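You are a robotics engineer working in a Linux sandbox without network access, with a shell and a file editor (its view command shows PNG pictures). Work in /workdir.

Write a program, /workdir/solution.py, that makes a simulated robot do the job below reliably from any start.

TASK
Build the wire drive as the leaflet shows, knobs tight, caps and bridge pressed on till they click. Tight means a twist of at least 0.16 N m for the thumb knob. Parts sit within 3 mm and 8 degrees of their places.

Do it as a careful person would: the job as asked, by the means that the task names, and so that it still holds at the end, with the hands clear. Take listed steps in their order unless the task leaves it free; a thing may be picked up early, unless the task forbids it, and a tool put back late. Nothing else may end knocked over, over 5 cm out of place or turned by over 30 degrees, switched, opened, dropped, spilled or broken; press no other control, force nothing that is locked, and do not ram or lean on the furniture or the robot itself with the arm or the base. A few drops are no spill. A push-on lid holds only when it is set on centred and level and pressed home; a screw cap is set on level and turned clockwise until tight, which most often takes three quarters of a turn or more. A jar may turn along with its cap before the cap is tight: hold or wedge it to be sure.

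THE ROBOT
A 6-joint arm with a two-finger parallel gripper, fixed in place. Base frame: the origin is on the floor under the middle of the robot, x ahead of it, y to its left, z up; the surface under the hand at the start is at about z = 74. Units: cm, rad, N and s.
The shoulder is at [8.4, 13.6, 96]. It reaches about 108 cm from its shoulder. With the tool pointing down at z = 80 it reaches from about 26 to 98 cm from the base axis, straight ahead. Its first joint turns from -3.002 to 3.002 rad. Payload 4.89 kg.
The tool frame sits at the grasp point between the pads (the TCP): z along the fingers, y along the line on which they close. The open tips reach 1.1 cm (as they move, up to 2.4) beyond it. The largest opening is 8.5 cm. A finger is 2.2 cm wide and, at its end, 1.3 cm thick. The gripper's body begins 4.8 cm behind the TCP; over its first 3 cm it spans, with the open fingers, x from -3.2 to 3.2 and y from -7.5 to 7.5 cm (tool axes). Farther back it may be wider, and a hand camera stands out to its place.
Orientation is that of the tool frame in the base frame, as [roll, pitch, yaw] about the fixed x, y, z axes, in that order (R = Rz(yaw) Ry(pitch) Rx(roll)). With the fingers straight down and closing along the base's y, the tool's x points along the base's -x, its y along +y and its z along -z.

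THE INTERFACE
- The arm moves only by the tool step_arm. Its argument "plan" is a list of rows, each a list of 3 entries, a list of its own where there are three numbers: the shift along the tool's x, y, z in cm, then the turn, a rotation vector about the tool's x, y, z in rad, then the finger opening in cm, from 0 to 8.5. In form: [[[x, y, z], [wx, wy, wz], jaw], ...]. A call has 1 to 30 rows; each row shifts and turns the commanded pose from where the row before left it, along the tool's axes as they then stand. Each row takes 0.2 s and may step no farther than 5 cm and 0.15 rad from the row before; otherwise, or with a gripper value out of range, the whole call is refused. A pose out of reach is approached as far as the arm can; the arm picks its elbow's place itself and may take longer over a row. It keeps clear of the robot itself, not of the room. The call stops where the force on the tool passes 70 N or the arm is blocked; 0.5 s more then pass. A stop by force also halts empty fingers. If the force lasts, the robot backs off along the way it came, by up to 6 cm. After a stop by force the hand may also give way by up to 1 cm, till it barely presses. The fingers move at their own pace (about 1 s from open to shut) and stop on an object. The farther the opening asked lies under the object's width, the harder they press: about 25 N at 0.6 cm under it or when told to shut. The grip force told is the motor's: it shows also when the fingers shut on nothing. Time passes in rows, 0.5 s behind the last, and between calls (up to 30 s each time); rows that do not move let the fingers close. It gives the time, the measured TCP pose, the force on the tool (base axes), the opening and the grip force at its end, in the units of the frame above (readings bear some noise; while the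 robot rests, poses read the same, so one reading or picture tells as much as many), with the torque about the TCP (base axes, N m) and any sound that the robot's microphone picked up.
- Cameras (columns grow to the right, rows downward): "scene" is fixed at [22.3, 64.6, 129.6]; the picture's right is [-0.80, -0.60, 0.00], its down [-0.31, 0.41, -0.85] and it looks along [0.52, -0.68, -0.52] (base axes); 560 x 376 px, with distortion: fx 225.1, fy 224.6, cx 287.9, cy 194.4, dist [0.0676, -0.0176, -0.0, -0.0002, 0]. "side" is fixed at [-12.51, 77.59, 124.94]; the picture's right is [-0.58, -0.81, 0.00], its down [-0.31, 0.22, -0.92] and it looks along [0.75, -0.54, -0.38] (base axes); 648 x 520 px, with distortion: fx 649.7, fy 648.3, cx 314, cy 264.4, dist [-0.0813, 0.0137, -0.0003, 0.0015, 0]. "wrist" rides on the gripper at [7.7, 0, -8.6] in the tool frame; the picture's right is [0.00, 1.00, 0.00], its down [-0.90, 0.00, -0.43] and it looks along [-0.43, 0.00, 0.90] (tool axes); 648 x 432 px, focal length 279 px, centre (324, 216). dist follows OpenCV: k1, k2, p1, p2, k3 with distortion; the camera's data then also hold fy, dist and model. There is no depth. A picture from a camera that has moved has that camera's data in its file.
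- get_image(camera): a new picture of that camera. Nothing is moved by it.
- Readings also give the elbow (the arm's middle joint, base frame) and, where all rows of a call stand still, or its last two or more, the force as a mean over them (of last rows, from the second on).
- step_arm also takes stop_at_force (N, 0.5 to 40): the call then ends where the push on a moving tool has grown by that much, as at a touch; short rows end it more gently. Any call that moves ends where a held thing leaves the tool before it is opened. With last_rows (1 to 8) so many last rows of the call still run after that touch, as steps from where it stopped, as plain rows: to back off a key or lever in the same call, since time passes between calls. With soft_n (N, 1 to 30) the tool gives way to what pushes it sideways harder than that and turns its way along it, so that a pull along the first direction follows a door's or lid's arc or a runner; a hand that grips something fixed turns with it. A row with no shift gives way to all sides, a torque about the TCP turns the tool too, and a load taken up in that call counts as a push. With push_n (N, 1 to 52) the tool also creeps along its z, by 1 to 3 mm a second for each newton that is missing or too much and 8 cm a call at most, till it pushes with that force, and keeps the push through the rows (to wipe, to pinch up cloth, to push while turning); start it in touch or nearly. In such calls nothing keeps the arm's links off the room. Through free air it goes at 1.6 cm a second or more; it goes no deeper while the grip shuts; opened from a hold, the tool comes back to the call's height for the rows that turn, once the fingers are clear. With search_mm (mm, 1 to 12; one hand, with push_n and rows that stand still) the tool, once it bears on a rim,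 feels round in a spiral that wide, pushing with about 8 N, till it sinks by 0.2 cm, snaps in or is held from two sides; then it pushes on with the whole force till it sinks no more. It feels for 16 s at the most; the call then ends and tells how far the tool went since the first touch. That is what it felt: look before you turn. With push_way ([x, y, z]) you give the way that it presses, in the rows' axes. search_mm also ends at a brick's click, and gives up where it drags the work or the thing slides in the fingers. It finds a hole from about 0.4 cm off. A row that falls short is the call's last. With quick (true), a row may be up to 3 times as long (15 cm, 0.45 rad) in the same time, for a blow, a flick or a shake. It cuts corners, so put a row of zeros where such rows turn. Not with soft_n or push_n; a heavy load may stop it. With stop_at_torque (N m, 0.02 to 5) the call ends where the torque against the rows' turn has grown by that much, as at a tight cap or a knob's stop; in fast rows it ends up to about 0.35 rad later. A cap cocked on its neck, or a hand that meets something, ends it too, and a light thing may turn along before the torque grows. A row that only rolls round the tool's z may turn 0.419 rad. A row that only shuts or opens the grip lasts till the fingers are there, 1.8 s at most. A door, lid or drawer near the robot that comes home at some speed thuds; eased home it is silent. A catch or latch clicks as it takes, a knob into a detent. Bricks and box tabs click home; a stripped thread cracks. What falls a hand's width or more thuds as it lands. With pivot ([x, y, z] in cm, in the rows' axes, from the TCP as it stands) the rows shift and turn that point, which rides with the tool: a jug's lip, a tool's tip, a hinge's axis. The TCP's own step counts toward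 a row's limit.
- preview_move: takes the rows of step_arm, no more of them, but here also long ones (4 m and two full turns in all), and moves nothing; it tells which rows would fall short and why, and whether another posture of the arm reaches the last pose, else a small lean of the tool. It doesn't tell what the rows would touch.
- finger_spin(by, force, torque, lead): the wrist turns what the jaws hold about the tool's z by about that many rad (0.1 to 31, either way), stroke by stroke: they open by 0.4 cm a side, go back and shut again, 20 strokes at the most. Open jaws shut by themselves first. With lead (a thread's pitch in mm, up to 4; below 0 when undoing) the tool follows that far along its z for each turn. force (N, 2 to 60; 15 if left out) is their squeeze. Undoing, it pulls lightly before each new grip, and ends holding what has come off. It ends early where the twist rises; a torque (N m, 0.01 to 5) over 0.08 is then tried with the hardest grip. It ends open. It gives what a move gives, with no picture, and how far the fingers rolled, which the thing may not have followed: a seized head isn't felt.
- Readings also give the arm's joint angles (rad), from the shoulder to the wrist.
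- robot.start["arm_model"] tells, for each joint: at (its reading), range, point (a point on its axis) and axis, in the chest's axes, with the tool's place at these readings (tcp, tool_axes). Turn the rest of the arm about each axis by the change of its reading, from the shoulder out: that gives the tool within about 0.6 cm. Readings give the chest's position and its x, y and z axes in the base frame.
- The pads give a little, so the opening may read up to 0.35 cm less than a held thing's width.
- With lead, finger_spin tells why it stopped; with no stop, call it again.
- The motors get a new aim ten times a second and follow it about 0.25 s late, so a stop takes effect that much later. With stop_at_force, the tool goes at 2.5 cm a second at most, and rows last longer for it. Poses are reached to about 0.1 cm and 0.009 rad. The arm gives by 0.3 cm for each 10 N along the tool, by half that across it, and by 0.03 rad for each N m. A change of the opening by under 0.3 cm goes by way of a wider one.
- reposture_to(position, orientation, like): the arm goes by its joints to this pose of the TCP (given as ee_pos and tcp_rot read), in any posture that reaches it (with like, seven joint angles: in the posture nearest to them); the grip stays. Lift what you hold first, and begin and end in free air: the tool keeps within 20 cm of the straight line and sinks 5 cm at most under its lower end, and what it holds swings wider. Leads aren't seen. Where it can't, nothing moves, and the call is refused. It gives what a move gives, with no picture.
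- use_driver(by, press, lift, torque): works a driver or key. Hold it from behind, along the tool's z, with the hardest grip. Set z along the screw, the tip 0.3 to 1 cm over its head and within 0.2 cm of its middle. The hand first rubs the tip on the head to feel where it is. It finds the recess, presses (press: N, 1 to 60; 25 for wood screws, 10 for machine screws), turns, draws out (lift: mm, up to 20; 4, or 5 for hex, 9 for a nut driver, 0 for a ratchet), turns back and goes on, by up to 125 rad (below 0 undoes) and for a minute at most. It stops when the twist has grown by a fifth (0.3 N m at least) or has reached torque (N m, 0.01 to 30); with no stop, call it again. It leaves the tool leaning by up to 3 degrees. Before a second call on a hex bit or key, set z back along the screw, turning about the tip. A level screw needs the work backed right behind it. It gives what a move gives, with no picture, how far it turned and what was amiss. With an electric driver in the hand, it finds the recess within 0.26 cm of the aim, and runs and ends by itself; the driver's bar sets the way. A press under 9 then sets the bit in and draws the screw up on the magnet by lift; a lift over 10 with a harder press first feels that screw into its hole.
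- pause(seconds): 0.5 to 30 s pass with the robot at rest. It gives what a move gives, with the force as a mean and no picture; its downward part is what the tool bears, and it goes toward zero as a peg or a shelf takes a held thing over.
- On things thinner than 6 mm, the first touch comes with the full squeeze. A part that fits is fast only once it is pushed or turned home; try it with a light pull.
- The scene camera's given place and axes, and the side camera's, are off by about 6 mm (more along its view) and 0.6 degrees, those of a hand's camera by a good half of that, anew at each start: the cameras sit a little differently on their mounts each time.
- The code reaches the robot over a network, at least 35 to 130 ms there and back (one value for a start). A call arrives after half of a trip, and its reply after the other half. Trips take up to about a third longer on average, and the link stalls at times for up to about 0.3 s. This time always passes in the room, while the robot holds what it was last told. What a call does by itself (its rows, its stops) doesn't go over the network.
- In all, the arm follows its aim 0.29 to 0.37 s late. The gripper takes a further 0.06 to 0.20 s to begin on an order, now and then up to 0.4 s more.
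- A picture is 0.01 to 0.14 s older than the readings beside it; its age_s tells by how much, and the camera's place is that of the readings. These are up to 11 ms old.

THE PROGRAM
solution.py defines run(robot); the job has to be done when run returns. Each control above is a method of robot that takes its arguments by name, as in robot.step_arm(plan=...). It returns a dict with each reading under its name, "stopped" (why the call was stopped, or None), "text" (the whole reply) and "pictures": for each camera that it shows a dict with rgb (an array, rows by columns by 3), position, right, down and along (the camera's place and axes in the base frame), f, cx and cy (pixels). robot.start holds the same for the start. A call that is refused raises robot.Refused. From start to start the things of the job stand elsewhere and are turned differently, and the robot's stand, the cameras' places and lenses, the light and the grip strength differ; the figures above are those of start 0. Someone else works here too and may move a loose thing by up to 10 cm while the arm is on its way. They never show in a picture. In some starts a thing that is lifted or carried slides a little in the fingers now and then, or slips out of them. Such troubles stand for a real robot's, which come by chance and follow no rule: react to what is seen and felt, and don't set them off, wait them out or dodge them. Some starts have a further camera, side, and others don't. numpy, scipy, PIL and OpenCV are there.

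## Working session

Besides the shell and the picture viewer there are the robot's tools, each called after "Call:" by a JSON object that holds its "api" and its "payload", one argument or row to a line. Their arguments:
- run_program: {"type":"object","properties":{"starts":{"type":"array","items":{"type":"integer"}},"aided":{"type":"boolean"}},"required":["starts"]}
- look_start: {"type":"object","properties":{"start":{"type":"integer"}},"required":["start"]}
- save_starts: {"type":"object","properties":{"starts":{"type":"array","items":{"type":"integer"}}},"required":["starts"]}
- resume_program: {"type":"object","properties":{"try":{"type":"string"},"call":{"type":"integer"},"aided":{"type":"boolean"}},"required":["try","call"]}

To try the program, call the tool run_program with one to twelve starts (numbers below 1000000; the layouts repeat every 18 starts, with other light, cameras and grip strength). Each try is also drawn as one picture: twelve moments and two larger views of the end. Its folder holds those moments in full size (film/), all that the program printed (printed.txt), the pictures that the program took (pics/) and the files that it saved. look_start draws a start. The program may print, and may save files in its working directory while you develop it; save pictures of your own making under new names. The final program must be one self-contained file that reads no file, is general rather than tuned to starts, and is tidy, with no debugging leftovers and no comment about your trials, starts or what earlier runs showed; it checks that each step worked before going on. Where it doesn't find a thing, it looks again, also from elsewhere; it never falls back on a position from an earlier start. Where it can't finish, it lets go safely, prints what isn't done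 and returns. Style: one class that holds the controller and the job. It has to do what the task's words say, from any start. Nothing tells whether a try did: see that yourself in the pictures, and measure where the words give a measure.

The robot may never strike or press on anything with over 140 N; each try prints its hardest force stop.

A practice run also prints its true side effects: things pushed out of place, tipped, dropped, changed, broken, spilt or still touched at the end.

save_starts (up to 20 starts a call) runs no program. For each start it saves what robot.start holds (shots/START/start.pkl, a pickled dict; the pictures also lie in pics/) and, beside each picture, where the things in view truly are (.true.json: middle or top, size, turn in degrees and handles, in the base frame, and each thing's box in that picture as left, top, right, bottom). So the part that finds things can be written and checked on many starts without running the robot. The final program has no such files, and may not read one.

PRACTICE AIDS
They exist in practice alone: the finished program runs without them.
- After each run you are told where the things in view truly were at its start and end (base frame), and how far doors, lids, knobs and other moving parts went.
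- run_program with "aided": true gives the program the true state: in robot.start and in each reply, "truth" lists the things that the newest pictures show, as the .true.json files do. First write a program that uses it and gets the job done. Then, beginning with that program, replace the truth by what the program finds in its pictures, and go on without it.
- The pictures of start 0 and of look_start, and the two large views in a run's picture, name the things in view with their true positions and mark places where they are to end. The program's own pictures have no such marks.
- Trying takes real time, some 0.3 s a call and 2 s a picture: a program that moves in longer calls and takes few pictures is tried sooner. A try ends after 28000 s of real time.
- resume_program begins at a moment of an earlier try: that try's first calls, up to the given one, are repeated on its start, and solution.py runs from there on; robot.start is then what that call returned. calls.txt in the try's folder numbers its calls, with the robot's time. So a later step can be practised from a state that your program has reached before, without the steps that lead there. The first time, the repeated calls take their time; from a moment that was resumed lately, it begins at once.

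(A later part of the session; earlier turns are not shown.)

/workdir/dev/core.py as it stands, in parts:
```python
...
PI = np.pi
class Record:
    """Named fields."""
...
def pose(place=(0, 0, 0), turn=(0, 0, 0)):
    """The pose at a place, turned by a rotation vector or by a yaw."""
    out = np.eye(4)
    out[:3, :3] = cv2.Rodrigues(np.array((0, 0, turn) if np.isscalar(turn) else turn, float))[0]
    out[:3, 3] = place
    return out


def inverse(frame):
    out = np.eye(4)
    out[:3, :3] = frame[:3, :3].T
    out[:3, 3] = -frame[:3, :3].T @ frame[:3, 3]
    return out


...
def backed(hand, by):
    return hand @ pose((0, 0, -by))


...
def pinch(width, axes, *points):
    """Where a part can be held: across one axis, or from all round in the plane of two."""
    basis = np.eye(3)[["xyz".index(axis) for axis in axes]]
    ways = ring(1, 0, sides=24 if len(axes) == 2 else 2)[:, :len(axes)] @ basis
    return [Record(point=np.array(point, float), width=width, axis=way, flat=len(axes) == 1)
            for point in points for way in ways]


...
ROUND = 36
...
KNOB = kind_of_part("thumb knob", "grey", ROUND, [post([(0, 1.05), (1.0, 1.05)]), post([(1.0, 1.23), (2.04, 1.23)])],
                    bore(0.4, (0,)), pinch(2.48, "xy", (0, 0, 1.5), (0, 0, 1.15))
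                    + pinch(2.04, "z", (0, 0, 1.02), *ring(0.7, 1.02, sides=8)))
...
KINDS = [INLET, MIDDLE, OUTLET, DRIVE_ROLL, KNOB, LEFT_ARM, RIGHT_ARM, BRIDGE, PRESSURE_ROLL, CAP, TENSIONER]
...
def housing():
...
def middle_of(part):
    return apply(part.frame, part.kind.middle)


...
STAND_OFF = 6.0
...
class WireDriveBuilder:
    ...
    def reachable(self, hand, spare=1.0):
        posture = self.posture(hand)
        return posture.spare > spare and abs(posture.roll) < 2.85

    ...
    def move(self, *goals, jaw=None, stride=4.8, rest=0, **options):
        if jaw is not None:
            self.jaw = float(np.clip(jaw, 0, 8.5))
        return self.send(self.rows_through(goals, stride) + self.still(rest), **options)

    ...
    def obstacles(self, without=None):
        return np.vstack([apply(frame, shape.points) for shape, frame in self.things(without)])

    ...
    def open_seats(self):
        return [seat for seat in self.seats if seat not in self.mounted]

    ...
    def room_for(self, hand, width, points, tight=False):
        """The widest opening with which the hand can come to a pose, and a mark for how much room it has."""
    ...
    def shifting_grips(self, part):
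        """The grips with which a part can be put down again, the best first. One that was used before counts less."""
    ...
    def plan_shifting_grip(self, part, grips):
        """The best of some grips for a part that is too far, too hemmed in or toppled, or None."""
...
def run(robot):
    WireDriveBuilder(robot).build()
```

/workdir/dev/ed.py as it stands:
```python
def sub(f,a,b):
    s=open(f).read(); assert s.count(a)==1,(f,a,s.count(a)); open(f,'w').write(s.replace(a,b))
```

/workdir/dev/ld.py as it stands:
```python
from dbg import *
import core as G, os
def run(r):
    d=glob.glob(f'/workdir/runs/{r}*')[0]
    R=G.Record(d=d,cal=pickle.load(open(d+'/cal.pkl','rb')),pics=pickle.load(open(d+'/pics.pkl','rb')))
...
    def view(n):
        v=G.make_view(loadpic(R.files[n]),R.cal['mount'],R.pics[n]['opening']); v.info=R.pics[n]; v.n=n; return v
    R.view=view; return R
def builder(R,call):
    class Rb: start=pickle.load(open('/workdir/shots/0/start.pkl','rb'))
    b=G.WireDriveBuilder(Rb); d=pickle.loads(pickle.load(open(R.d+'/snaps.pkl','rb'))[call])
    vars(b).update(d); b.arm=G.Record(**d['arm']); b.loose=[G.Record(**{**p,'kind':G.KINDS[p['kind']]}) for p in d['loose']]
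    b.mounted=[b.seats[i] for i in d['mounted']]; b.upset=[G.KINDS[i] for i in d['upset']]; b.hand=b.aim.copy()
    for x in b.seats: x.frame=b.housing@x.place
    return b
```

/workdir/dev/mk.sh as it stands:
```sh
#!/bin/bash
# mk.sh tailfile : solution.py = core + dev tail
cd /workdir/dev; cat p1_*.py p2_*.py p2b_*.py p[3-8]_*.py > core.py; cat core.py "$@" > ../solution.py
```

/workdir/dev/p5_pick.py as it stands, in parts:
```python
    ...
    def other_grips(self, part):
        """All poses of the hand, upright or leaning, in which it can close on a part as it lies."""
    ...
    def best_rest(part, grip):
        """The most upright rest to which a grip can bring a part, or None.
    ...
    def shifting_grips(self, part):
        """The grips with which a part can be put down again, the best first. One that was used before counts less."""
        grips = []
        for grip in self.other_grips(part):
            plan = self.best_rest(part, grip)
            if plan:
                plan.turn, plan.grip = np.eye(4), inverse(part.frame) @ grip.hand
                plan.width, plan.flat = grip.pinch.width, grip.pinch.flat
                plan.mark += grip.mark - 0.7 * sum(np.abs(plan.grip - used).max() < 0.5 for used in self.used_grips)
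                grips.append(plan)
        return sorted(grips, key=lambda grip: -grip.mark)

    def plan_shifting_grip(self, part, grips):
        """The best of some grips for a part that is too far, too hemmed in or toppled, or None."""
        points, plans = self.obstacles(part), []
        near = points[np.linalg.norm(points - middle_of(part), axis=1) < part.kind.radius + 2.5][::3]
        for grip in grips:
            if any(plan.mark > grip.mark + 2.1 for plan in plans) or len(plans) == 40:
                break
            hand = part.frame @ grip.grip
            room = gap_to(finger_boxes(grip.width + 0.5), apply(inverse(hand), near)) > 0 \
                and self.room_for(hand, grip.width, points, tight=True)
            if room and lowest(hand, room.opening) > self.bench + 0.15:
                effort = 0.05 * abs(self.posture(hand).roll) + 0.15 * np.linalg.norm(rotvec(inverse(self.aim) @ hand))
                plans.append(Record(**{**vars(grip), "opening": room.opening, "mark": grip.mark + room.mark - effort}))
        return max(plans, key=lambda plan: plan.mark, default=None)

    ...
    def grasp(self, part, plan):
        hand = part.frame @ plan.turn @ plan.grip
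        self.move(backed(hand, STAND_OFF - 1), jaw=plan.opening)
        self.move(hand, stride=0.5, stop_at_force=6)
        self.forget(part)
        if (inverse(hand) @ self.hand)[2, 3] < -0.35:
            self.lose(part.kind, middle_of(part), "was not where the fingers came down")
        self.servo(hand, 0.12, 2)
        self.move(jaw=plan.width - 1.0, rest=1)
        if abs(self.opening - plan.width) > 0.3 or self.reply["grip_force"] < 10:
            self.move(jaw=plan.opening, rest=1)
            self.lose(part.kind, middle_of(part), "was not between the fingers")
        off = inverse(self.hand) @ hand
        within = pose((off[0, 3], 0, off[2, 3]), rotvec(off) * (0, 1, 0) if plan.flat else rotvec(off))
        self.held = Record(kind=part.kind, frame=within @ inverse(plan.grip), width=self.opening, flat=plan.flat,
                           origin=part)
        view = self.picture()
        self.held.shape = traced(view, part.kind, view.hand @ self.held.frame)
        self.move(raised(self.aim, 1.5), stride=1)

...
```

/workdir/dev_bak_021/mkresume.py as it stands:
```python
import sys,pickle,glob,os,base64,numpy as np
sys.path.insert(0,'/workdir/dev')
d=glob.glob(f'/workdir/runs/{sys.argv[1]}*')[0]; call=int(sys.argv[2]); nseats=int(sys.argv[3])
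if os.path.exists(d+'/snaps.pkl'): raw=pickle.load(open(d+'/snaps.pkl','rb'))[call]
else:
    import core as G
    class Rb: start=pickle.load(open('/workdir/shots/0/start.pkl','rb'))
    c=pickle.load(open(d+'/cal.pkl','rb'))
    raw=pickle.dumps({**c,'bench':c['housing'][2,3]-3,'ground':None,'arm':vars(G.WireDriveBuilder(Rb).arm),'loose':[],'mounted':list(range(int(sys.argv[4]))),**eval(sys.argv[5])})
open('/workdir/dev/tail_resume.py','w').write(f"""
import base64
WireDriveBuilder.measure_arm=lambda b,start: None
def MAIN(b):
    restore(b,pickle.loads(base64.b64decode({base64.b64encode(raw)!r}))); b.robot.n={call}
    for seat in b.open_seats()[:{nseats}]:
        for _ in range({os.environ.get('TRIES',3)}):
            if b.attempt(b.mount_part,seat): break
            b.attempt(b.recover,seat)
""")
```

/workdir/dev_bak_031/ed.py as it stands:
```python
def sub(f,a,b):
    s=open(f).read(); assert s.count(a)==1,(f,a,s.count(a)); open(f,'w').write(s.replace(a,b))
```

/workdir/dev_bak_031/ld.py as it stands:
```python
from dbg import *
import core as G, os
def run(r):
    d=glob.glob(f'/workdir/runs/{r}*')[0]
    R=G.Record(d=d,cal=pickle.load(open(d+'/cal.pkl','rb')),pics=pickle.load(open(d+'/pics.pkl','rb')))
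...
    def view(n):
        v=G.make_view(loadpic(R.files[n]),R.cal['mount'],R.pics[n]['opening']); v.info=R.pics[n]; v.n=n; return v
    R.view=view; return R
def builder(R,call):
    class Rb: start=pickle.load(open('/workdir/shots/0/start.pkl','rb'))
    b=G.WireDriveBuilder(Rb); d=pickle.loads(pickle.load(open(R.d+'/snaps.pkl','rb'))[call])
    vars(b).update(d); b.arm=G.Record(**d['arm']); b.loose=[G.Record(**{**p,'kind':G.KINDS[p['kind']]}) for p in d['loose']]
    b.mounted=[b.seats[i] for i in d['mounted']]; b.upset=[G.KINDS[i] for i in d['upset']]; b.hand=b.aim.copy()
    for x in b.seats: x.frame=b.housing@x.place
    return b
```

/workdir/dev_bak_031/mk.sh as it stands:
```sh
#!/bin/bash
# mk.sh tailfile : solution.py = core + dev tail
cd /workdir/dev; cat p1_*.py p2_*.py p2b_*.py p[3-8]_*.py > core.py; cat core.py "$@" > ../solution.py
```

```bash
cd /workdir; awk '/^# 223/,/^# 4[2-9][0-9]/' runs/031_start141/log.txt | cut -c1-260 | head -100; cat dev/y2.py
```

```text
# 223 [<thumb knob -4.5>] t 499.8 cpu 101
  grasp t 512.3 <thumb knob [62.8 65.7 75. ] up1.0 m1.57> {opening=3.88 mark=2.27 width=2.48} lean 0.01  w 2.49 34.8 
  . 232 step_arm {} [-26.16  -4.87   3.88] F [0.3, -0.3, -0.3] w 1.47 stopped in row 12: the held thing left the tool; the commanded pose is now the measured one 
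  !! 232 insert the thumb knob slipped out of the fingers [64.74 55.64 85.96] t 515.2 stopped in row 12: the held thing left the tool; the commanded pose is now the measured one
recover 232 [<thumb knob -4.5>]
# 233 [<thumb knob -4.5>] t 516.9 cpu 102
  search 233 [thumb knob]
   study [pic235] + [<thumb knob [78.4 59.  75. ] up1.0 m1.45>] - []
   examine 239 [<thumb knob [78.4 59.  75. ] up1.0 m1.45>]
    study [pic242] + [<thumb knob [78.4 59.1 74.9] up-1.0 m1.53>] - []
   examined [('<thumb knob [78.4 59.1 74.9] up-1.0 m1.53>', array([-0.,  0., -1.]), '')]
  examine 248 [<thumb knob [51.4 -4.9 75. ] up1.0 m1.73>]
   study [pic250] + [<thumb knob [51.5 -4.9 75. ] up1.0 m1.70>] - [<drive roll [39.2  9.  74.5] up1.0 m1.25>]
  examined [('<thumb knob [51.5 -4.9 75. ] up1.0 m1.70>', array([0., 0., 1.]), '')]
  grasp t 593.1 <thumb knob [51.5 -4.9 75. ] up1.0 m1.70> {opening=3.88 mark=2.38 width=2.48} lean 0.0  w 2.47 40.7 
  hold 265 True [0.63 0.62] [0. 0. 0.] [-0. -0.  0.] 
  lower True [-0.02 -0.01  0.6 ] [-1.3, -0.7, 6.7] yaw 0
  . 268 finger_spin {'by': 20, 'force': 15, 'torque': 0.22, 'lead': 1}  F [-0.5, -0.2, 0.9] w 3.57  ['fingers rolled: 18.151', 'strokes: 7']
  . 270 finger_spin {'by': 20, 'force': 15, 'torque': 0.22, 'lead': 1}  F [-0.3, 0.5, 0.2] w 3.67  ['fingers rolled: 15.708', 'strokes: 6']
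  . 272 finger_spin {'by': 20, 'force': 15, 'torque': 0.22, 'lead': 1}  F [0.3, 0.7, -0.1] w 3.61 the twist at the wrist rose to the torque asked for ['fingers rolled: 3.997', 'strokes: 4']
# 282 [<thumb knob 4.5>] t 783.4 cpu 113
  grasp t 808.7 <thumb knob [78.4 59.1 74.9] up-1.0 m1.53> {mark=3.65 width=2.48 opening=3.88} lean 0.16 ('pinch', array([0., 1., 0.]), array([-0.1,  0. ,  1.6])) w 2.49 34.7 
  set_down up [-0.  0. -1.]
   . 293 step_arm {'stop_at_force': 3} [-33.5    2.36  -3.12] F [0.6, 0.1, -0.1] w 2.49 touch 
  examine 295 [<thumb knob [72.  54.  74.9] up-1.0 m2.00>]
   study [pic297] + [<thumb knob [72.  54.  74.9] up-1.0 m1.57>] - []
  examined [('<thumb knob [72.  54.  74.9] up-1.0 m1.57>', array([-0.,  0., -1.]), '')]
  grasp t 865.0 <thumb knob [72.  54.  74.9] up-1.0 m1.57> {mark=3.95 width=2.48 opening=3.88} lean 0.0 ('pinch', array([1., 0., 0.]), array([0. , 0. , 1.8])) w 2.47 34.5 
  set_down up [-0.  0. -1.]
   . 312 step_arm {'stop_at_force': 3} [-33.51   2.42  -3.15] F [0.1, 0.2, -0.2] w 2.47 touch 
  examine 314 [<thumb knob [72.  54.  74.9] up-1.0 m2.00>]
   study [pic316] + [<thumb knob [72.  54.  74.9] up-1.0 m1.56>] - []
  examined [('<thumb knob [72.  54.  74.9] up-1.0 m1.56>', array([-0.,  0., -1.]), '')]
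  grasp t 918.1 <thumb knob [72.  54.  74.9] up-1.0 m1.56> {mark=3.99 width=2.48 opening=3.88} lean 0.0 ('pinch', array([0.7, 0.7, 0. ]), array([ 0. , -0. ,  1.8])) w 2.49 34.4 
  set_down up [-0.  0. -1.]
   . 331 step_arm {'stop_at_force': 3} [-33.53   2.4   -3.15] F [-0.1, 0.6, 0.3] w 2.49 touch 
  examine 333 [<thumb knob [72.  54.  74.9] up-1.0 m2.00>]
   study [pic335] + [<thumb knob [72.1 54.  74.9] up-1.0 m1.56>] - []
  examined [('<thumb knob [72.1 54.  74.9] up-1.0 m1.56>', array([-0.,  0., -1.]), '')]
  grasp t 967.7 <thumb knob [72.1 54.  74.9] up-1.0 m1.56> {mark=3.93 width=2.48 opening=3.88} lean 0.01 ('pinch', array([-0.7,  0.7,  0. ]), array([0. , 0. , 1.8])) w 2.48 34.2 
  set_down up [-0.  0. -1.]
   . 350 step_arm {'stop_at_force': 3} [-33.55   2.47  -3.15] F [0.7, 0.7, 0.8] w 2.48 touch 
  examine 352 [<thumb knob [72.  54.  74.9] up-1.0 m2.00>]
   study [pic354] + [<thumb knob [72.1 54.1 74.9] up-1.0 m1.58>] - []
  examined [('<thumb knob [72.1 54.1 74.9] up-1.0 m1.58>', array([-0.,  0., -1.]), '')]
  grasp t 1026.7 <thumb knob [72.1 54.1 74.9] up-1.0 m1.58> {mark=3.87 width=2.48 opening=3.88} lean 0.01 ('pinch', array([-0., -1.,  0.]), array([ 0. , -0. ,  1.8])) w 2.48 34.9 
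  set_down up [-0.  0. -1.]
   . 371 step_arm {'stop_at_force': 3} [-33.55   2.33  -3.16] F [0.0, -0.7, 0.4] w 2.48 touch 
  !! 373 fetch no good hold was found on the thumb knob [71.93 54.08 79.56] t 1039.8 None
recover 373 [<thumb knob 4.5>]
# 374 [<thumb knob 4.5>] t 1041.2 cpu 202
  examine 374 [<thumb knob [72.  54.  74.9] up-1.0 m2.00>]
   study [pic376] + [<thumb knob [71.9 54.1 74.9] up-1.0 m1.57>] - []
  examined [('<thumb knob [71.9 54.1 74.9] up-1.0 m1.57>', array([-0.,  0., -1.]), '')]
  grasp t 1090.9 <thumb knob [71.9 54.1 74.9] up-1.0 m1.57> {mark=3.90 width=2.48 opening=3.88} lean 0.0 ('pinch', array([ 0.5, -0.9,  0. ]), array([0. , 0. , 1.8])) w 2.47 33.8 
  set_down up [-0.  0. -1.]
   . 392 step_arm {} [-33.63   2.31   5.79] F [-0.2, 0.7, -0.9] w 1.47 stopped in row 8: the held thing left the tool; the commanded pose is now the measured one 
   !! 392 set_down the thumb knob slipped out of the fingers [71.93 54.14 85.58] t 1096.4 stopped in row 8: the held thing left the tool; the commanded pose is now the measured one
recover 392 [<thumb knob 4.5>]
# 393 [<thumb knob 4.5>] t 1098.0 cpu 222
  search 393 [thumb knob]
   study [pic395] + [<thumb knob [74.5 57.8 75. ] up1.0 m1.60>] - []
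   examine 399 [<thumb knob [74.5 57.8 75. ] up1.0 m1.60>]
    study [pic402] + [<thumb knob [74.5 57.8 75. ] up1.0 m1.65>] - []
   examined [('<thumb knob [74.5 57.8 75. ] up1.0 m1.65>', array([0., 0., 1.]), '')]
  grasp t 1154.2 <thumb knob [74.5 57.8 75. ] up1.0 m1.65> {opening=3.88 mark=2.39 width=2.48} lean 0.0  w 2.46 38.1 
  hold 417 True [0.75 0.74] [-0. -0.  0.] [0. 0. 0.] 
   . 419 step_arm {'stop_at_force': 8} [-0.    0.    0.61] F [0.6, 0.7, 1.8] w 2.46 touch 
  lower True [-0.    0.    0.61] [0.6, 0.7, 1.8] yaw 3
  . 420 finger_spin {'by': 20, 'force': 15, 'torque': 0.22, 'lead': 1}  F [0.3, 0.4, 0.1] w 3.67  ['fingers rolled: 18.326', 'strokes: 7']
  . 422 finger_spin {'by': 20, 'force': 15, 'torque': 0.22, 'lead': 1}  F [0.4, -0.6, 0.1] w 3.67  ['fingers rolled: 15.708', 'strokes: 6']
  . 424 finger_spin {'by': 20, 'force': 15, 'torque': 0.22, 'lead': 1}  F [0.7, 0.3, -0.5] w 3.71 the twist at the wrist rose to the torque asked for ['fingers rolled: 3.56', 'strokes: 4']
# 434 [<left red arm -1.3>] t 1341.8 cpu 232
from ld import *
import sys
R=run(sys.argv[1]); lo,hi=int(sys.argv[2]),int(sys.argv[3])
ims=[label(gam(R.view(n).image,0.7)[:,:,::-1].copy(),str(n)) for n in sorted(R.pics) if lo<=n<=hi]
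print(len(ims)); sheet(ims,int(sys.argv[4]) if len(sys.argv)>4 else 3)
```

```bash
cd /workdir/dev; cat ld.py; cat tail_tumble.py; cat > w1.py <<'E'
from ld import *
from core import *
from ld import run
R=run('031_start141')
b=builder(R,374)
seat=b.open_seats()[0]
part=[p for p in b.loose if p.kind is KNOB][0]
print(part.frame.round(2))
for r in KNOB.rests: print(r[2].round(2))
g=b.shifting_grips(part)
print(len(g))
for x in g[:12]:
    hand=part.frame@x.grip
    print(round(x.mark,2), x.rest[2,:3].round(2), x.slanted[2,:3].round(2), hand[:3,2].round(2), hand[:3,1].round(2), b.reachable(hand), b.room_for(hand,x.width,b.obstacles(part),True) and 1)
E
python w1.py
```

```text
from dbg import *
import core as G, os
def run(r):
    d=glob.glob(f'/workdir/runs/{r}*')[0]
    R=G.Record(d=d,cal=pickle.load(open(d+'/cal.pkl','rb')),pics=pickle.load(open(d+'/pics.pkl','rb')))
    R.files=dict(zip(sorted(R.pics),sorted((f for f in glob.glob(d+'/pics/*_wrist.png') if '/000_' not in f),key=lambda f:int(f.split('/')[-1].split('_')[0]))))
    def view(n):
        v=G.make_view(loadpic(R.files[n]),R.cal['mount'],R.pics[n]['opening']); v.info=R.pics[n]; v.n=n; return v
    R.view=view; return R
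def builder(R,call):
    class Rb: start=pickle.load(open('/workdir/shots/0/start.pkl','rb'))
    b=G.WireDriveBuilder(Rb); d=pickle.loads(pickle.load(open(R.d+'/snaps.pkl','rb'))[call])
    vars(b).update(d); b.arm=G.Record(**d['arm']); b.loose=[G.Record(**{**p,'kind':G.KINDS[p['kind']]}) for p in d['loose']]
    b.mounted=[b.seats[i] for i in d['mounted']]; b.upset=[G.KINDS[i] for i in d['upset']]; b.hand=b.aim.copy()
    for x in b.seats: x.frame=b.housing@x.place
    return b
def MAIN(b):
    b.survey(); rng=np.random.default_rng(int(abs(b.robot.start['pictures']['wrist']['rgb'].sum()))%100000)
    order=[b.seats[i] for i in ORDER]
    for seat in order:
        b.cur=seat; log('#',b.robot.n,short(seat),'t',b.reply['time'],'cpu',round(time.process_time()))
        try:
            b.fetch(seat)
            p,hand=b.free_place(seat,seat.kind.rests[0],seat.kind.rests[0])
            for k in range(50):
                a=rng.choice([0,PI])+rng.normal()*0.4 if seat.kind.symmetry<=2 else rng.uniform(0,2*PI)
                ax=p.frame[:3,:3]@np.array([np.cos(a),np.sin(a),0]); c=apply(p.frame,seat.kind.middle)
                h=pose(c,ax*rng.uniform(1.0,1.35))@pose(-c)@hand
                h=raised(h,b.bench+rng.uniform(4,10)-lowest(h,b.opening+2))
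                if b.reachable(h,3) and b.reachable(b.over(h),3) and b.clearance(h,5,b.obstacles())>3: break
            b.travel(h); b.release(2.0)
            try: b.lose(seat.kind,c,'test drop')
            except Trouble: pass
            b.picture(); log('DROPPED',[(t['centre'],t['tilt']) for t in b.robot.truth if t['name']==seat.kind.name])
            b.attempt(b.search,seat.kind)
            twins=sorted((p for p in b.loose if p.kind is seat.kind),key=lambda p:np.linalg.norm(middle_of(p)-c))
            allseats=b.seats; b.seats=[x for x in b.seats if x is seat or x.kind is not seat.kind]
            for p in twins[1:]: p.mark=0
            for k in range(3):
                if b.attempt(b.fetch,seat): break
                b.attempt(b.recover,seat)
            b.seats=allseats
            if b.held:
                b.picture(); log('RESULT',truth_off(b,b.held.kind,b.hand@b.held.frame,b.hand))
                b.set_down(seat,seat.kind.rests[0],seat.kind.rests[0]); b.upset=[]; b.used_grips=[]
            else: log('RESULT FAILED')
        except Trouble as e:
            log('RESULT trouble',e); b.attempt(b.recover,seat)
ORDER=[14,14,14,12,3,8,8,2,1]
[[-0.7   0.72  0.   72.  ]
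 [ 0.72  0.7  -0.   54.  ]
 [-0.    0.   -1.   75.97]
 [ 0.    0.    0.    1.  ]]
[0. 0. 1. 0.]
[-0.    0.   -1.    2.04]
[-0.98  0.    0.18  1.03]
1416
7.95 [-0.98  0.    0.18] [-1.    0.   -0.02] [-0.57  0.59 -0.57] [ 0.72  0.7  -0.  ] True None
7.92 [-0.98  0.    0.18] [-0.99  0.   -0.12] [-0.32  0.33 -0.89] [-0.72 -0.7   0.  ] True 1
7.68 [-0.98  0.    0.18] [-0.99  0.   -0.12] [-0.5   0.51 -0.7 ] [ 0.72  0.7  -0.  ] True 1
7.41 [-0.98  0.    0.18] [-1.    0.   -0.02] [-0.57  0.59 -0.57] [ 0.72  0.7  -0.  ] True None
7.22 [-0.98  0.    0.18] [-0.99  0.   -0.12] [-0.42  0.43 -0.8 ] [-0.72 -0.7   0.  ] True 1
6.94 [-0.98  0.    0.18] [-0.99  0.   -0.12] [-0.5   0.51 -0.7 ] [ 0.72  0.7  -0.  ] True 1
6.78 [-0.98  0.    0.18] [-0.99  0.   -0.12] [-0.5   0.51 -0.7 ] [-0.72 -0.7   0.  ] True None
6.42 [-0.98  0.    0.18] [-0.99  0.   -0.12] [-0.23  0.4  -0.89] [-0.87 -0.49 -0.  ] True 1
6.42 [-0.98  0.    0.18] [-0.99  0.   -0.12] [-0.4   0.24 -0.89] [-0.51 -0.86  0.  ] True None
6.42 [-0.98  0.    0.18] [-0.99  0.   -0.12] [-0.57  0.59 -0.57] [ 0.72  0.7  -0.  ] True None
6.13 [-0.98  0.    0.18] [-0.99  0.   -0.12] [-0.5   0.51 -0.7 ] [ 0.72  0.7  -0.  ] True 1
6.12 [-0.98  0.    0.18] [-0.99  0.   -0.12] [-0.7   0.42 -0.57] [ 0.51  0.86 -0.  ] False None
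```

```bash
cd /workdir/dev; cat > w1.py <<'E'
from ld import *
from core import *
from ld import run
import time
R=run('031_start141')
b=builder(R,374)
seat=b.open_seats()[0]
part=[p for p in b.loose if p.kind is KNOB][0]
print(b.leaflet[:3,3],b.housing[:3,3],[(p.kind.name,middle_of(p).round()) for p in b.loose])
for yaw in np.arange(0,6.3,0.5236):
  part.frame=pose((72,54,b.bench),float(yaw))@KNOB.rests[1]
  t=time.time()
  g=b.shifting_grips(part); t1=time.time()
  x=b.plan_shifting_grip(part,g)
  hand=part.frame@x.grip
  print(round(yaw,1),round(x.mark,2), x.rest[2,:3].round(2), x.slanted[2,:3].round(2), hand[:3,2].round(2), hand[:3,1].round(2), round(t1-t,1), round(time.time()-t1,1))
for k in KINDS: print(k.name,[r[2].round(2) for r in k.rests])
E
python w1.py
```

```text
[95.238 17.468 74.   ] [71.762 25.003 76.935] [('pressure roll', array([63., 16., 75.])), ('yellow cap', array([79., 10., 75.])), ('tensioner', array([ 69., -19.,  75.])), ('right red arm', array([52.,  9., 75.])), ('green bridge', array([81., 65., 75.])), ('tensioner', array([59., 39., 75.])), ('yellow cap', array([67., 73., 75.])), ('left red arm', array([88., 41., 75.])), ('pressure roll', array([80., 41., 75.])), ('thumb knob', array([72., 54., 75.]))]
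0.0 3.85 [-0.  0. -1.] [-0.  0. -1.] [ 0.  0. -1.] [-0.5  -0.87 -0.  ] 4.3 0.1
0.5 3.75 [-0.  0. -1.] [-0.  0. -1.] [-0.  0. -1.] [ 0. -1. -0.] 4.7 0.1
1.0 3.75 [-0.  0. -1.] [-0.  0. -1.] [-0.  0. -1.] [ 0. -1. -0.] 4.1 0.1
1.6 3.62 [-0.  0. -1.] [-0.  0. -1.] [-0.  0. -1.] [-0.  1.  0.] 3.9 0.1
2.1 9.8 [-0.98 -0.    0.18] [-0.99 -0.   -0.12] [ 0.23 -0.4  -0.89] [0.87 0.5  0.  ] 4.3 0.0
2.6 10.1 [-0.98 -0.    0.18] [-1.    0.   -0.02] [ 0.71 -0.41 -0.57] [-0.5  -0.87 -0.  ] 4.2 0.0
3.1 10.03 [-0.98  0.    0.18] [-1.   -0.   -0.02] [ 0.82  0.   -0.57] [ 0. -1. -0.] 4.2 0.0
3.7 10.04 [-0.98 -0.    0.18] [-0.99 -0.   -0.12] [ 0.4   0.23 -0.89] [-0.5   0.87  0.  ] 4.4 0.0
4.2 10.09 [-0.98  0.    0.18] [-0.99  0.   -0.12] [ 0.23  0.4  -0.89] [-0.87  0.5   0.  ] 3.8 0.1
4.7 9.93 [-0.98  0.    0.18] [-0.99 -0.   -0.12] [-0.    0.46 -0.89] [-1. -0.  0.] 3.4 0.1
5.2 10.15 [-0.98  0.    0.18] [-0.99  0.   -0.12] [-0.23  0.4  -0.89] [-0.87 -0.5   0.  ] 3.4 0.1
5.8 8.65 [-0.98  0.    0.18] [-0.99 -0.   -0.12] [-0.33  0.33 -0.89] [-0.71 -0.71 -0.  ] 3.7 0.0
6.3 3.85 [-0.  0. -1.] [-0.  0. -1.] [ 0.  0. -1.] [-0.5  -0.87 -0.  ] 4.0 0.0
inlet guide [array([0., 0., 1., 0.]), array([ 0. , -1. ,  0. ,  0.6]), array([0. , 1. , 0. , 0.6]), array([-0. ,  0. , -1. ,  2.6])]
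middle guide [array([0., 0., 1., 0.]), array([ 0. , -1. ,  0. ,  0.6]), array([0. , 1. , 0. , 0.6]), array([-0. ,  0. , -1. ,  2.6])]
outlet guide [array([0., 0., 1., 0.]), array([ 0. , -1. ,  0. ,  0.6]), array([0. , 1. , 0. , 0.6]), array([-0. ,  0. , -1. ,  2.6])]
drive roll [array([0., 0., 1., 0.]), array([-1.  ,  0.  ,  0.  ,  1.97])]
thumb knob [array([0., 0., 1., 0.]), array([-0.  ,  0.  , -1.  ,  2.04]), array([-0.98,  0.  ,  0.18,  1.03])]
left red arm [array([0., 0., 1., 0.]), array([ 0.  , -1.  ,  0.  ,  1.09]), array([0.  , 1.  , 0.  , 1.69]), array([-0.27, -0.49, -0.83,  1.62])]
right red arm [array([0., 0., 1., 0.]), array([ 0.  , -1.  ,  0.  ,  1.09]), array([0.  , 1.  , 0.  , 1.69]), array([ 0.27, -0.49, -0.83,  1.62])]
green bridge [array([0., 0., 1., 0.]), array([0.  , 1.  , 0.  , 0.79]), array([ 0.  , -1.  ,  0.  ,  0.79]), array([-0.  ,  0.  , -1.  ,  1.66]), array([1.  , 0.  , 0.  , 2.09]), array([-1.  ,  0.  ,  0.  ,  2.09])]
pressure roll [array([0., 0., 1., 0.]), array([-1.  ,  0.  ,  0.  ,  1.98])]
yellow cap [array([0., 0., 1., 0.]), array([-0.  ,  0.  , -1.  ,  1.29]), array([-1.  ,  0.  ,  0.  ,  0.94])]
tensioner [array([0., 0., 1., 0.]), array([ 0.04,  0.  , -1.  ,  1.42]), array([ 0.01, -1.  ,  0.  ,  0.82]), array([ 0.01,  1.  , -0.  ,  0.82]), array([-0.  ,  0.71, -0.71,  1.56]), array([-0.  , -0.71, -0.71,  1.56]), array([-0.03,  0.71,  0.71,  0.58]), array([-0.03, -0.71,  0.71,  0.58])]
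```

```bash
cd /workdir/dev; cat > e.py <<'E'
from ed import sub
sub('p5_pick.py','''        grips = []
        for grip in self.other_grips(part):
            plan = self.best_rest(part, grip)
            if plan:
                plan.turn, plan.grip = np.eye(4), inverse(part.frame) @ grip.hand
                plan.width, plan.flat = grip.pinch.width, grip.pinch.flat
                plan.mark += grip.mark - 0.7 * sum(np.abs(plan.grip - used).max() < 0.5 for used in self.used_grips)
                grips.append(plan)
''','''        tips_any_way, grips = part.kind.symmetry == ROUND and part.frame[2, 2] < -0.99, []
        turns = [pose(turn=step * PI / 4) for step in range(8 if tips_any_way else 1)]
        for grip in self.other_grips(part):
            plan = self.best_rest(part, grip)
            if plan:
                plan.grip, plan.width, plan.flat = inverse(part.frame) @ grip.hand, grip.pinch.width, grip.pinch.flat
                plan.mark += grip.mark - 0.7 * sum(np.abs(plan.grip - used).max() < 0.5 for used in self.used_grips)
                grips += [Record(**vars(plan), turn=turn) for turn in turns]
''')
sub('p5_pick.py','''            hand = part.frame @ grip.grip
            room =''','''            hand = part.frame @ grip.turn @ grip.grip
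            room =''')
E
python e.py; bash mk.sh tail_log.py; python w1.py | head -15 | tail -14
```

```text
0.0 10.13 [-0.98  0.    0.18] [-1.    0.   -0.02] [-0.82 -0.   -0.57] [-0.  1. -0.] 4.7 0.2
0.5 10.07 [-0.98  0.    0.18] [-1.   -0.   -0.02] [-0.71 -0.41 -0.57] [-0.5   0.87 -0.  ] 4.5 0.2
1.0 10.1 [-0.98 -0.    0.18] [-1.    0.   -0.02] [-0.41 -0.71 -0.57] [-0.87  0.5  -0.  ] 3.7 0.3
1.6 10.13 [-0.98  0.    0.18] [-1.    0.   -0.02] [ 0.   -0.82 -0.57] [-1. -0. -0.] 4.1 0.1
2.1 10.07 [-0.98 -0.    0.18] [-1.   -0.   -0.02] [ 0.41 -0.71 -0.57] [-0.87 -0.5  -0.  ] 4.3 0.2
2.6 10.1 [-0.98 -0.    0.18] [-1.    0.   -0.02] [ 0.71 -0.41 -0.57] [-0.5  -0.87 -0.  ] 4.6 0.0
3.1 10.13 [-0.98  0.    0.18] [-1.   -0.   -0.02] [ 0.82  0.   -0.57] [ 0. -1. -0.] 4.4 0.1
3.7 10.07 [-0.98 -0.    0.18] [-1.   -0.   -0.02] [ 0.71  0.41 -0.57] [ 0.5  -0.87 -0.  ] 4.6 0.0
4.2 10.1 [-0.98  0.    0.18] [-1.   -0.   -0.02] [ 0.41  0.71 -0.57] [ 0.87 -0.5  -0.  ] 4.6 0.1
4.7 10.13 [-0.98  0.    0.18] [-1.    0.   -0.02] [-0.    0.82 -0.57] [ 1.  0. -0.] 4.2 0.1
5.2 10.07 [-0.98  0.    0.18] [-1.    0.   -0.02] [-0.41  0.71 -0.57] [ 0.87  0.5  -0.  ] 4.5 0.2
5.8 10.1 [-0.98  0.    0.18] [-1.    0.   -0.02] [-0.71  0.41 -0.57] [ 0.5   0.87 -0.  ] 4.4 0.3
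6.3 10.13 [-0.98 -0.    0.18] [-1.   -0.   -0.02] [-0.82 -0.   -0.57] [-0.  1. -0.] 4.1 0.2
inlet guide [array([0., 0., 1., 0.]), array([ 0. , -1. ,  0. ,  0.6]), array([0. , 1. , 0. , 0.6]), array([-0. ,  0. , -1. ,  2.6])]
```

```bash
cd /workdir/dev; cat > e.py <<'E'
from ed import sub
sub('p5_pick.py','''        hand = part.frame @ plan.turn @ plan.grip
        self.move(backed(hand, STAND_OFF - 1), jaw=plan.opening)
''','''        part.frame = part.frame @ plan.turn
        hand = part.frame @ plan.grip
        self.move(backed(hand, STAND_OFF - 1), jaw=plan.opening)
''')
E
python e.py; ls; grep -l restore *.py | head; cat tail_drop.py | head -30; sed -n 278,286p ../runs/031_start141/calls.txt | cut -c1-150
```

```text
base0.py
base1.py
cal0.py
core.py
dbg.py
e.py
ed.py
ev.sh
geo.py
hold.py
ld.py
mk.sh
mkresume.py
o1.txt
o2.txt
p1_geom.py
p2_find.py
p2b_fallen.py
p3_motion.py
p4_look.py
p5_pick.py
p6_mount.py
p8_run.py
rep.py
st.py
t1.py
t10.py
t11.py
t2.py
t3.py
t4.py
t5.py
t6.py
t7.py
t8.py
t9.py
tail_arm.py
tail_drop.py
tail_fall.py
tail_heap.py
tail_log.py
tail_resume.py
tail_survey.py
tail_tumble.py
tail_x1.py
tail_x2.py
tail_x3.py
truth.py
tv.sh
u1.py
u2.py
u3.py
u4.py
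u5.py
u6.py
u7.py
u8.py
u9.py
v1.py
v2.py
v3.py
v4.py
v5.py
v6.py
v7.py
w1.py
w2.py
w3.py
w4.py
w5.py
w6.py
w7.py
w8.py
w9.py
x1.py
x2.py
x3.py
y1.py
y2.py
y3.py
y4.py
y5.py
y6.py
y7.py
y8.py
y9.py
z1.py
z2.py
mkresume.py
tail_log.py
tail_resume.py
def MAIN(b):
    b.survey(); seed=int(abs(b.robot.start['pictures']['wrist']['rgb'].sum()))%100000; rng=np.random.default_rng(seed)
    first={67:0,68:5,69:9,70:12}.get(START(b),0); OUT=[]
    for seat in b.seats[:first]:
        for _ in range(3):
            if b.attempt(b.mount_part,seat): break
            b.attempt(b.recover,seat)
    before=b.look_at_work()
    for seat in b.open_seats()[::1 if first else 2]:
        b.cur=seat; log('#',b.robot.n,short(seat))
        if not any(b.attempt(b.fetch,seat) for _ in range(2)): continue
        try:
            h=seat.frame@inverse(b.held.frame); h[:2,3]=apply(b.housing,(rng.uniform(-12,12),rng.uniform(-5,5),0))[:2]
            b.travel(b.over(pose(h[:3,3],rng.uniform(-.5,.5))@pose(-h[:3,3])@h))
        except Trouble: pass
        b.release(1.5); after=b.look_at_work()
        OUT.append(dict(kind=KINDS.index(seat.kind),before=[v.picture['n'] for v in before],after=[v.picture['n'] for v in after],mounted=[b.seats.index(x) for x in b.mounted],at=h[:3,3]))
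        log('DROPPED',h[:3,3],[(t['centre'],t['tilt']) for t in b.robot.truth if t['name']==seat.kind.name])
        before=after; b.seats=[x for x in b.seats if x is not seat]; pickle.dump(OUT,open('drops.pkl','wb'))
def START(b):
    ys={round(t['centre'][1]) for t in b.robot.start['truth'] if t['name']=='inlet guide'}
    return {28:67,42:68,30:69,69:70}.get(ys.pop() if ys else 0,0)
278 775.9 s get_image
279 779.6 s step_arm
280 779.7 s get_image
281 783.4 s step_arm
282 783.4 s get_image
283 791.4 s step_arm
284 791.5 s get_image
285 798.7 s step_arm
286 798.8 s get_image
```

```bash
cd /workdir/dev; cat mkresume.py; cut -c1-200 tail_resume.py | tail -5
```

```text
import sys,os,base64,zlib
from ld import *
R=run(sys.argv[1]); call=int(sys.argv[2]); nseats=int(sys.argv[3])
d=pickle.loads(pickle.load(open(R.d+'/snaps.pkl','rb'))[call]); d['work']=[R.view(n).picture|{'n':n} for n in d['work']]
raw=zlib.compress(pickle.dumps(d))
open('/workdir/dev/tail_resume.py','w').write(f"""
import base64,zlib
WireDriveBuilder.measure_arm=lambda b,start: None
def MAIN(b):
    restore(b,pickle.loads(zlib.decompress(base64.b64decode({base64.b64encode(raw)!r})))); b.robot.n={call}
    want=len(b.mounted)+{nseats}
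    for _ in range({os.environ.get('TRIES',5)}):
        if len(b.mounted)>=want or not b.open_seats(): break
        seat=b.open_seats()[0]
        if not b.attempt(b.mount_part,seat): b.attempt(b.recover,seat)
""")
    want=len(b.mounted)+1
    for _ in range(5):
        if len(b.mounted)>=want or not b.open_seats(): break
        seat=b.open_seats()[0]
        if not b.attempt(b.mount_part,seat): b.attempt(b.recover,seat)
```

```bash
cd /workdir/dev; python mkresume.py 031_start141 374 1 && bash mk.sh tail_log.py tail_resume.py; ls -la ../solution.py
```

```text
-rw-r--r-- 1 agent agent 2613320 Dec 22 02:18 ../solution.py
```

Call:
{"api": "resume_program", "payload": {
  "try": "031_start141",
  "call": 374,
  "aided": true
}}

```text
start 141: the program ran to its end; ended at 1297 s after 114 calls; force stops 0; side effects: none; picture: runs/032_start141/film.png
truly, at the start (base frame, cm): inlet guide middle [84.7, 30.2, 75.3], turned -70.0 degrees; middle guide middle [78.4, 3.8, 75.3], turned -42.0 degrees; outlet guide middle [78.7, -13.9, 75.3], turned 11.0 degrees; drive roll middle [70.5, 58.1, 74.6], turned -79.0 degrees; left red arm middle [88.3, 41.7, 75.7], turned 107.0 degrees; pressure roll middle [79.7, 40.7, 74.6], turned -175.0 degrees; tensioner middle [59.7, 40.0, 74.9], turned 154.0 degrees; drive roll middle [86.4, -2.0, 74.6], turned -108.0 degrees; right red arm middle [51.9, 9.6, 75.7], turned -129.0 degrees; pressure roll middle [63.4, 15.9, 74.6], turned 110.0 degrees; tensioner middle [67.1, -19.0, 74.9], turned -89.0 degrees; thumb knob middle [62.8, 65.7, 75.0], turned 142.0 degrees; yellow cap middle [67.4, 73.0, 74.6], turned -16.0 degrees; thumb knob middle [51.4, -4.9, 75.0], turned 22.0 degrees; yellow cap middle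 [78.9, 10.4, 74.6], turned 99.0 degrees; green bridge middle [81.0, 65.0, 74.8], turned 100.0 degrees
truly, at the end (base frame, cm): inlet guide middle [71.7, 34.9, 78.3], turned -90.0 degrees; middle guide middle [71.7, 25.0, 78.3], turned -90.0 degrees; outlet guide middle [71.7, 15.1, 78.3], turned 90.0 degrees; drive roll middle [70.5, 58.1, 74.6], turned -79.0 degrees; left red arm middle [88.3, 41.7, 75.7], turned 107.0 degrees; pressure roll middle [79.7, 40.7, 74.6], turned -175.0 degrees; tensioner middle [59.7, 40.0, 74.9], turned 154.0 degrees; drive roll middle [86.4, -2.0, 74.6], turned -108.0 degrees; right red arm middle [51.9, 9.6, 75.7], turned -129.0 degrees; pressure roll middle [63.4, 15.9, 74.6], turned 110.0 degrees; tensioner middle [67.1, -19.0, 74.9], turned -89.0 degrees; thumb knob middle [69.7, 20.5, 80.2], turned 102.0 degrees; yellow cap middle [67.4, 73.0, 74.6], turned -16.0 degrees; thumb knob middle [51.4, -4.9, 75.0], turned 22.0 degrees; yellow cap middle [78.9, 10.4, 74.6], turned 99.0 degrees; green bridge middle [81.0, 65.0, 74.8], turned 100.0 degrees
the outlet guide is not on its seat
```

```bash
cd /workdir; cut -c1-230 runs/032_start141/log.txt | head -60
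```

```text
# 374 [<thumb knob 4.5>] t 862.3 cpu 2
  examine 374 [<thumb knob [72.  54.  74.9] up-1.0 m2.00>]
   study [pic376] + [<pressure roll [70.5 58.1 74.5] up1.0 m1.35> <thumb knob [62.7 65.7 75. ] up1.0 m1.62>] - []
  examined []
  examine 382 [<thumb knob [62.7 65.7 75. ] up1.0 m1.62>]
   study [pic384] + [<thumb knob [62.8 65.7 75. ] up1.0 m1.69>] - []
  examined [('<thumb knob [62.8 65.7 75. ] up1.0 m1.69>', array([0., 0., 1.]), 'TRUE[0.04 0.01 0.05] yaw0 tilt0')]
  grasp t 924.8 <thumb knob [62.8 65.7 75. ] up1.0 m1.69> {opening=3.88 mark=2.39 width=2.48} lean 0.0  w 2.48 40.7 TRUE[-0.04 -0.02 -0.15] yaw0 tilt0
  hold 399 True [0.23 0.62] [-0.    0.    0.31] [-0.  0.  0.] TRUE[ 0.06 -0.02 -0.16] yaw0 tilt4
  lower True [0.01 0.06 0.53] [1.8, -3.7, 3.9] yaw -2
  . 406 finger_spin {'by': 20, 'force': 15, 'torque': 0.22, 'lead': 1}  F [0.5, -0.1, 0.0] w 3.65  ['fingers rolled: 18.151', 'strokes: 7']
  . 407 finger_spin {'by': 20, 'force': 15, 'torque': 0.22, 'lead': 1}  F [-0.3, 0.1, -0.1] w 3.65  ['fingers rolled: 15.708', 'strokes: 6']
  . 409 finger_spin {'by': 20, 'force': 15, 'torque': 0.22, 'lead': 1}  F [-0.3, -1.0, -0.8] w 3.7 the twist at the wrist rose to the torque asked for ['fingers rolled: 3.56', 'strokes: 4']
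  pin_down 428 0.36 None
  !! 428 inspect the outlet guide is not on its seat [74.45 14.87 93.28] t 1143.6 None
# 428 [<outlet guide 11.2>] t 1143.6 cpu 27
  search 428 [outlet guide]
   search_housing 428 [outlet guide]
   study [pic430] + [<outlet guide [ 73.5 -16.5  74.5] up0.0 m1.57> <pressure roll [86.5 -2.1 74.5] up1.0 m1.32>] - []
   examine 436 [<outlet guide [ 73.5 -16.5  74.5] up0.0 m1.57>]
    study [pic439] + [<outlet guide [ 73.5 -16.5  74.5] up0.0 m1.66>] - []
   examined [('<outlet guide [ 73.5 -16.5  74.5] up0.0 m1.66>', array([ 0., -1.,  0.]), 'TRUE[ 0.03 -0.03  0.07] yaw-0 tilt90')]
  grasp t 1220.9 <outlet guide [ 73.6 -16.4  74.5] up0.0 m1.66> {mark=10.06 width=2.40 opening=3.80} lean 0.8 ('pinch', array([-1.,  0., -0.]), array([ 0. , -0.6,  1.8])) w 2.37 39.1 TRUE[ 0.14 -0.    0.05] yaw-1 tilt90
  set_down up [0. 0. 1.]
   . 455 step_arm {'stop_at_force': 3} [-23.7   -1.77  -2.83] F [-0.3, -0.3, 0.2] w 2.37 touch 
  examine 457 [<outlet guide [ 74.  -10.   75.3] up1.0 m2.00>]
   study [pic460] + [<outlet guide [ 73.9 -10.1  75.3] up1.0 m1.64>] - []
  examined [('<outlet guide [ 73.9 -10.1  75.3] up1.0 m1.64>', array([0., 0., 1.]), 'TRUE[ 0.   -0.03  0.07] yaw-0 tilt0')]
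  grasp t 1266.8 <outlet guide [ 73.9 -10.   75.3] up1.0 m1.64> {opening=2.60 mark=2.33 width=1.20} lean 0.0  w 1.2 38.8 TRUE[-0.01 -0.05 -0.07] yaw-0 tilt0
  hold 475 True [0.61 0.62] [-0.  0. -0.] [-0.  0.  0.] TRUE[-0.01 -0.02 -0.08] yaw0 tilt0
   . 477 step_arm {'stop_at_force': 8} [-0.01 -0.02  0.02] F [-0.7, 0.0, -0.2] w 1.2 touch 
  lower True [-0.01 -0.02  0.02] [-0.7, 0.0, -0.2] yaw 4
 inspect <outlet guide 11.2> 0.73 TRUE[-0.02 -0.01  0.07] yaw-0 tilt0
 inspect <outlet guide 11.2> 0.73 TRUE[-0.02 -0.01  0.07] yaw-0 tilt0
END 7 t 1297.3 cpu 53
```

```bash
cd /workdir/dev; sed -i 's/^ORDER=.*/ORDER=[5,5,5,5,12,12,12,8,7,7]/; s/rng.uniform(1.0,1.35)/rng.uniform(1.2,1.5)/' tail_tumble.py; bash mk.sh tail_log.py tail_tumble.py
```

```text
(no output)
```

Call:
{"api": "run_program", "payload": {
  "starts": [3,10],
  "aided": true
}}

```text
start 3: the program ran to its end; ended at 1636 s after 658 calls; force stops 0; side effects: none; picture: runs/033_start3/film.png
truly, at the start (base frame, cm): inlet guide middle [86.7, 52.0, 75.3], turned -95.0 degrees; middle guide middle [87.1, -38.1, 75.3], turned 143.0 degrees; outlet guide middle [70.3, -50.7, 75.3], turned -79.0 degrees; drive roll middle [67.2, 31.5, 74.6], turned 146.0 degrees; left red arm middle [80.4, 46.2, 75.7], turned 86.0 degrees; pressure roll middle [58.5, 20.2, 74.6], turned -178.0 degrees; tensioner middle [62.3, 49.2, 74.9], turned -107.0 degrees; drive roll middle [81.0, 12.8, 74.6], turned -121.0 degrees; right red arm middle [94.8, -31.2, 75.7], turned 12.0 degrees; pressure roll middle [75.9, -28.2, 74.6], turned 56.0 degrees; tensioner middle [67.6, -35.0, 74.9], turned 153.0 degrees; thumb knob middle [86.8, 4.7, 75.0], turned -136.0 degrees; yellow cap middle [89.4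, 15.6, 74.6], turned 156.0 degrees; thumb knob middle [66.9, -13.5, 75.0], turned -55.0 degrees; yellow cap middle [83.0, -8.8, 74.6], turned 22.0 degrees; green bridge middle [98.3, 37.0, 74.8], turned -177.0 degrees
truly, at the end (base frame, cm): inlet guide middle [86.7, 52.0, 75.3], turned -95.0 degrees; middle guide middle [87.1, -38.1, 75.3], turned 143.0 degrees; outlet guide middle [70.3, -50.7, 75.3], turned -79.0 degrees; drive roll middle [67.2, 31.5, 74.6], turned 146.0 degrees; left red arm middle [76.5, 42.2, 75.7], turned 16.0 degrees; pressure roll middle [58.5, 20.2, 74.6], turned -178.0 degrees; tensioner middle [62.3, 49.2, 74.9], turned -107.0 degrees; drive roll middle [81.0, 12.8, 74.6], turned -121.0 degrees; right red arm middle [75.6, -40.0, 75.7], turned -18.0 degrees; pressure roll middle [75.9, -28.2, 74.6], turned 55.0 degrees; tensioner middle [67.6, -35.0, 74.9], turned 153.0 degrees; thumb knob middle [123.6, 22.3, 74.9], turned -27.0 degrees; yellow cap middle [89.4, 15.6, 74.6], turned 156.0 degrees; thumb knob middle [84.0, -24.1, 75.0], turned 4.0 degrees; yellow cap middle [75.9, -18.0, 74.6], turned -13.0 degrees; green bridge middle [98.3, 37.0, 74.8], turned -177.0 degrees
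the left red arm was not where the fingers came down

start 10: the program ran to its end; ended at 1490 s after 633 calls; force stops 0; side effects: none; picture: runs/033_start10/film.png
truly, at the start (base frame, cm): inlet guide middle [57.9, 59.4, 75.3], turned -3.0 degrees; middle guide middle [54.7, 4.5, 75.3], turned 74.0 degrees; outlet guide middle [62.3, -38.3, 75.3], turned -169.0 degrees; drive roll middle [70.4, 12.4, 74.6], turned 107.0 degrees; left red arm middle [88.5, 48.1, 75.7], turned 77.0 degrees; pressure roll middle [45.5, 11.9, 74.6], turned 141.0 degrees; tensioner middle [58.0, 45.2, 74.9], turned 45.0 degrees; drive roll middle [71.5, 24.2, 74.6], turned 105.0 degrees; right red arm middle [77.4, -14.9, 75.7], turned 160.0 degrees; pressure roll middle [58.0, -11.6, 74.6], turned 150.0 degrees; tensioner middle [49.0, -26.0, 74.9], turned -179.0 degrees; thumb knob middle [73.6, 32.0, 75.0], turned -141.0 degrees; yellow cap middle [55.6, 55.5, 74.6], turned -128.0 degrees; thumb knob middle [45.7, -15.1, 75.0], turned 43.0 degrees; yellow cap middle [64.2, -26.2, 74.6], turned -102.0 degrees; green bridge middle [69.0, 35.7, 74.8], turned 102.0 degrees
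truly, at the end (base frame, cm): inlet guide middle [57.9, 59.4, 75.3], turned -3.0 degrees; middle guide middle [54.7, 4.5, 75.3], turned 74.0 degrees; outlet guide middle [62.3, -38.3, 75.3], turned -169.0 degrees; drive roll middle [70.4, 12.4, 74.6], turned 107.0 degrees; left red arm middle [76.7, 42.0, 75.7], turned 35.0 degrees; pressure roll middle [45.5, 11.9, 74.6], turned 141.0 degrees; tensioner middle [57.9, 45.2, 74.9], turned 45.0 degrees; drive roll middle [71.5, 24.2, 74.6], turned 105.0 degrees; right red arm middle [84.4, -16.3, 75.7], turned 123.0 degrees; pressure roll middle [58.0, -11.6, 74.6], turned 150.0 degrees; tensioner middle [49.1, -26.0, 74.9], turned -178.0 degrees; thumb knob middle [45.7, -29.4, 75.0], turned -42.0 degrees; yellow cap middle [63.9, 50.0, 74.6], turned 132.0 degrees; thumb knob middle [56.1, -24.0, 75.0], turned -149.0 degrees; yellow cap middle [79.6, -31.6, 74.9], turned -116.0 degrees; green bridge middle [68.5, 35.5, 74.8], turned 106.0 degrees
the yellow cap slipped out of the fingers
```

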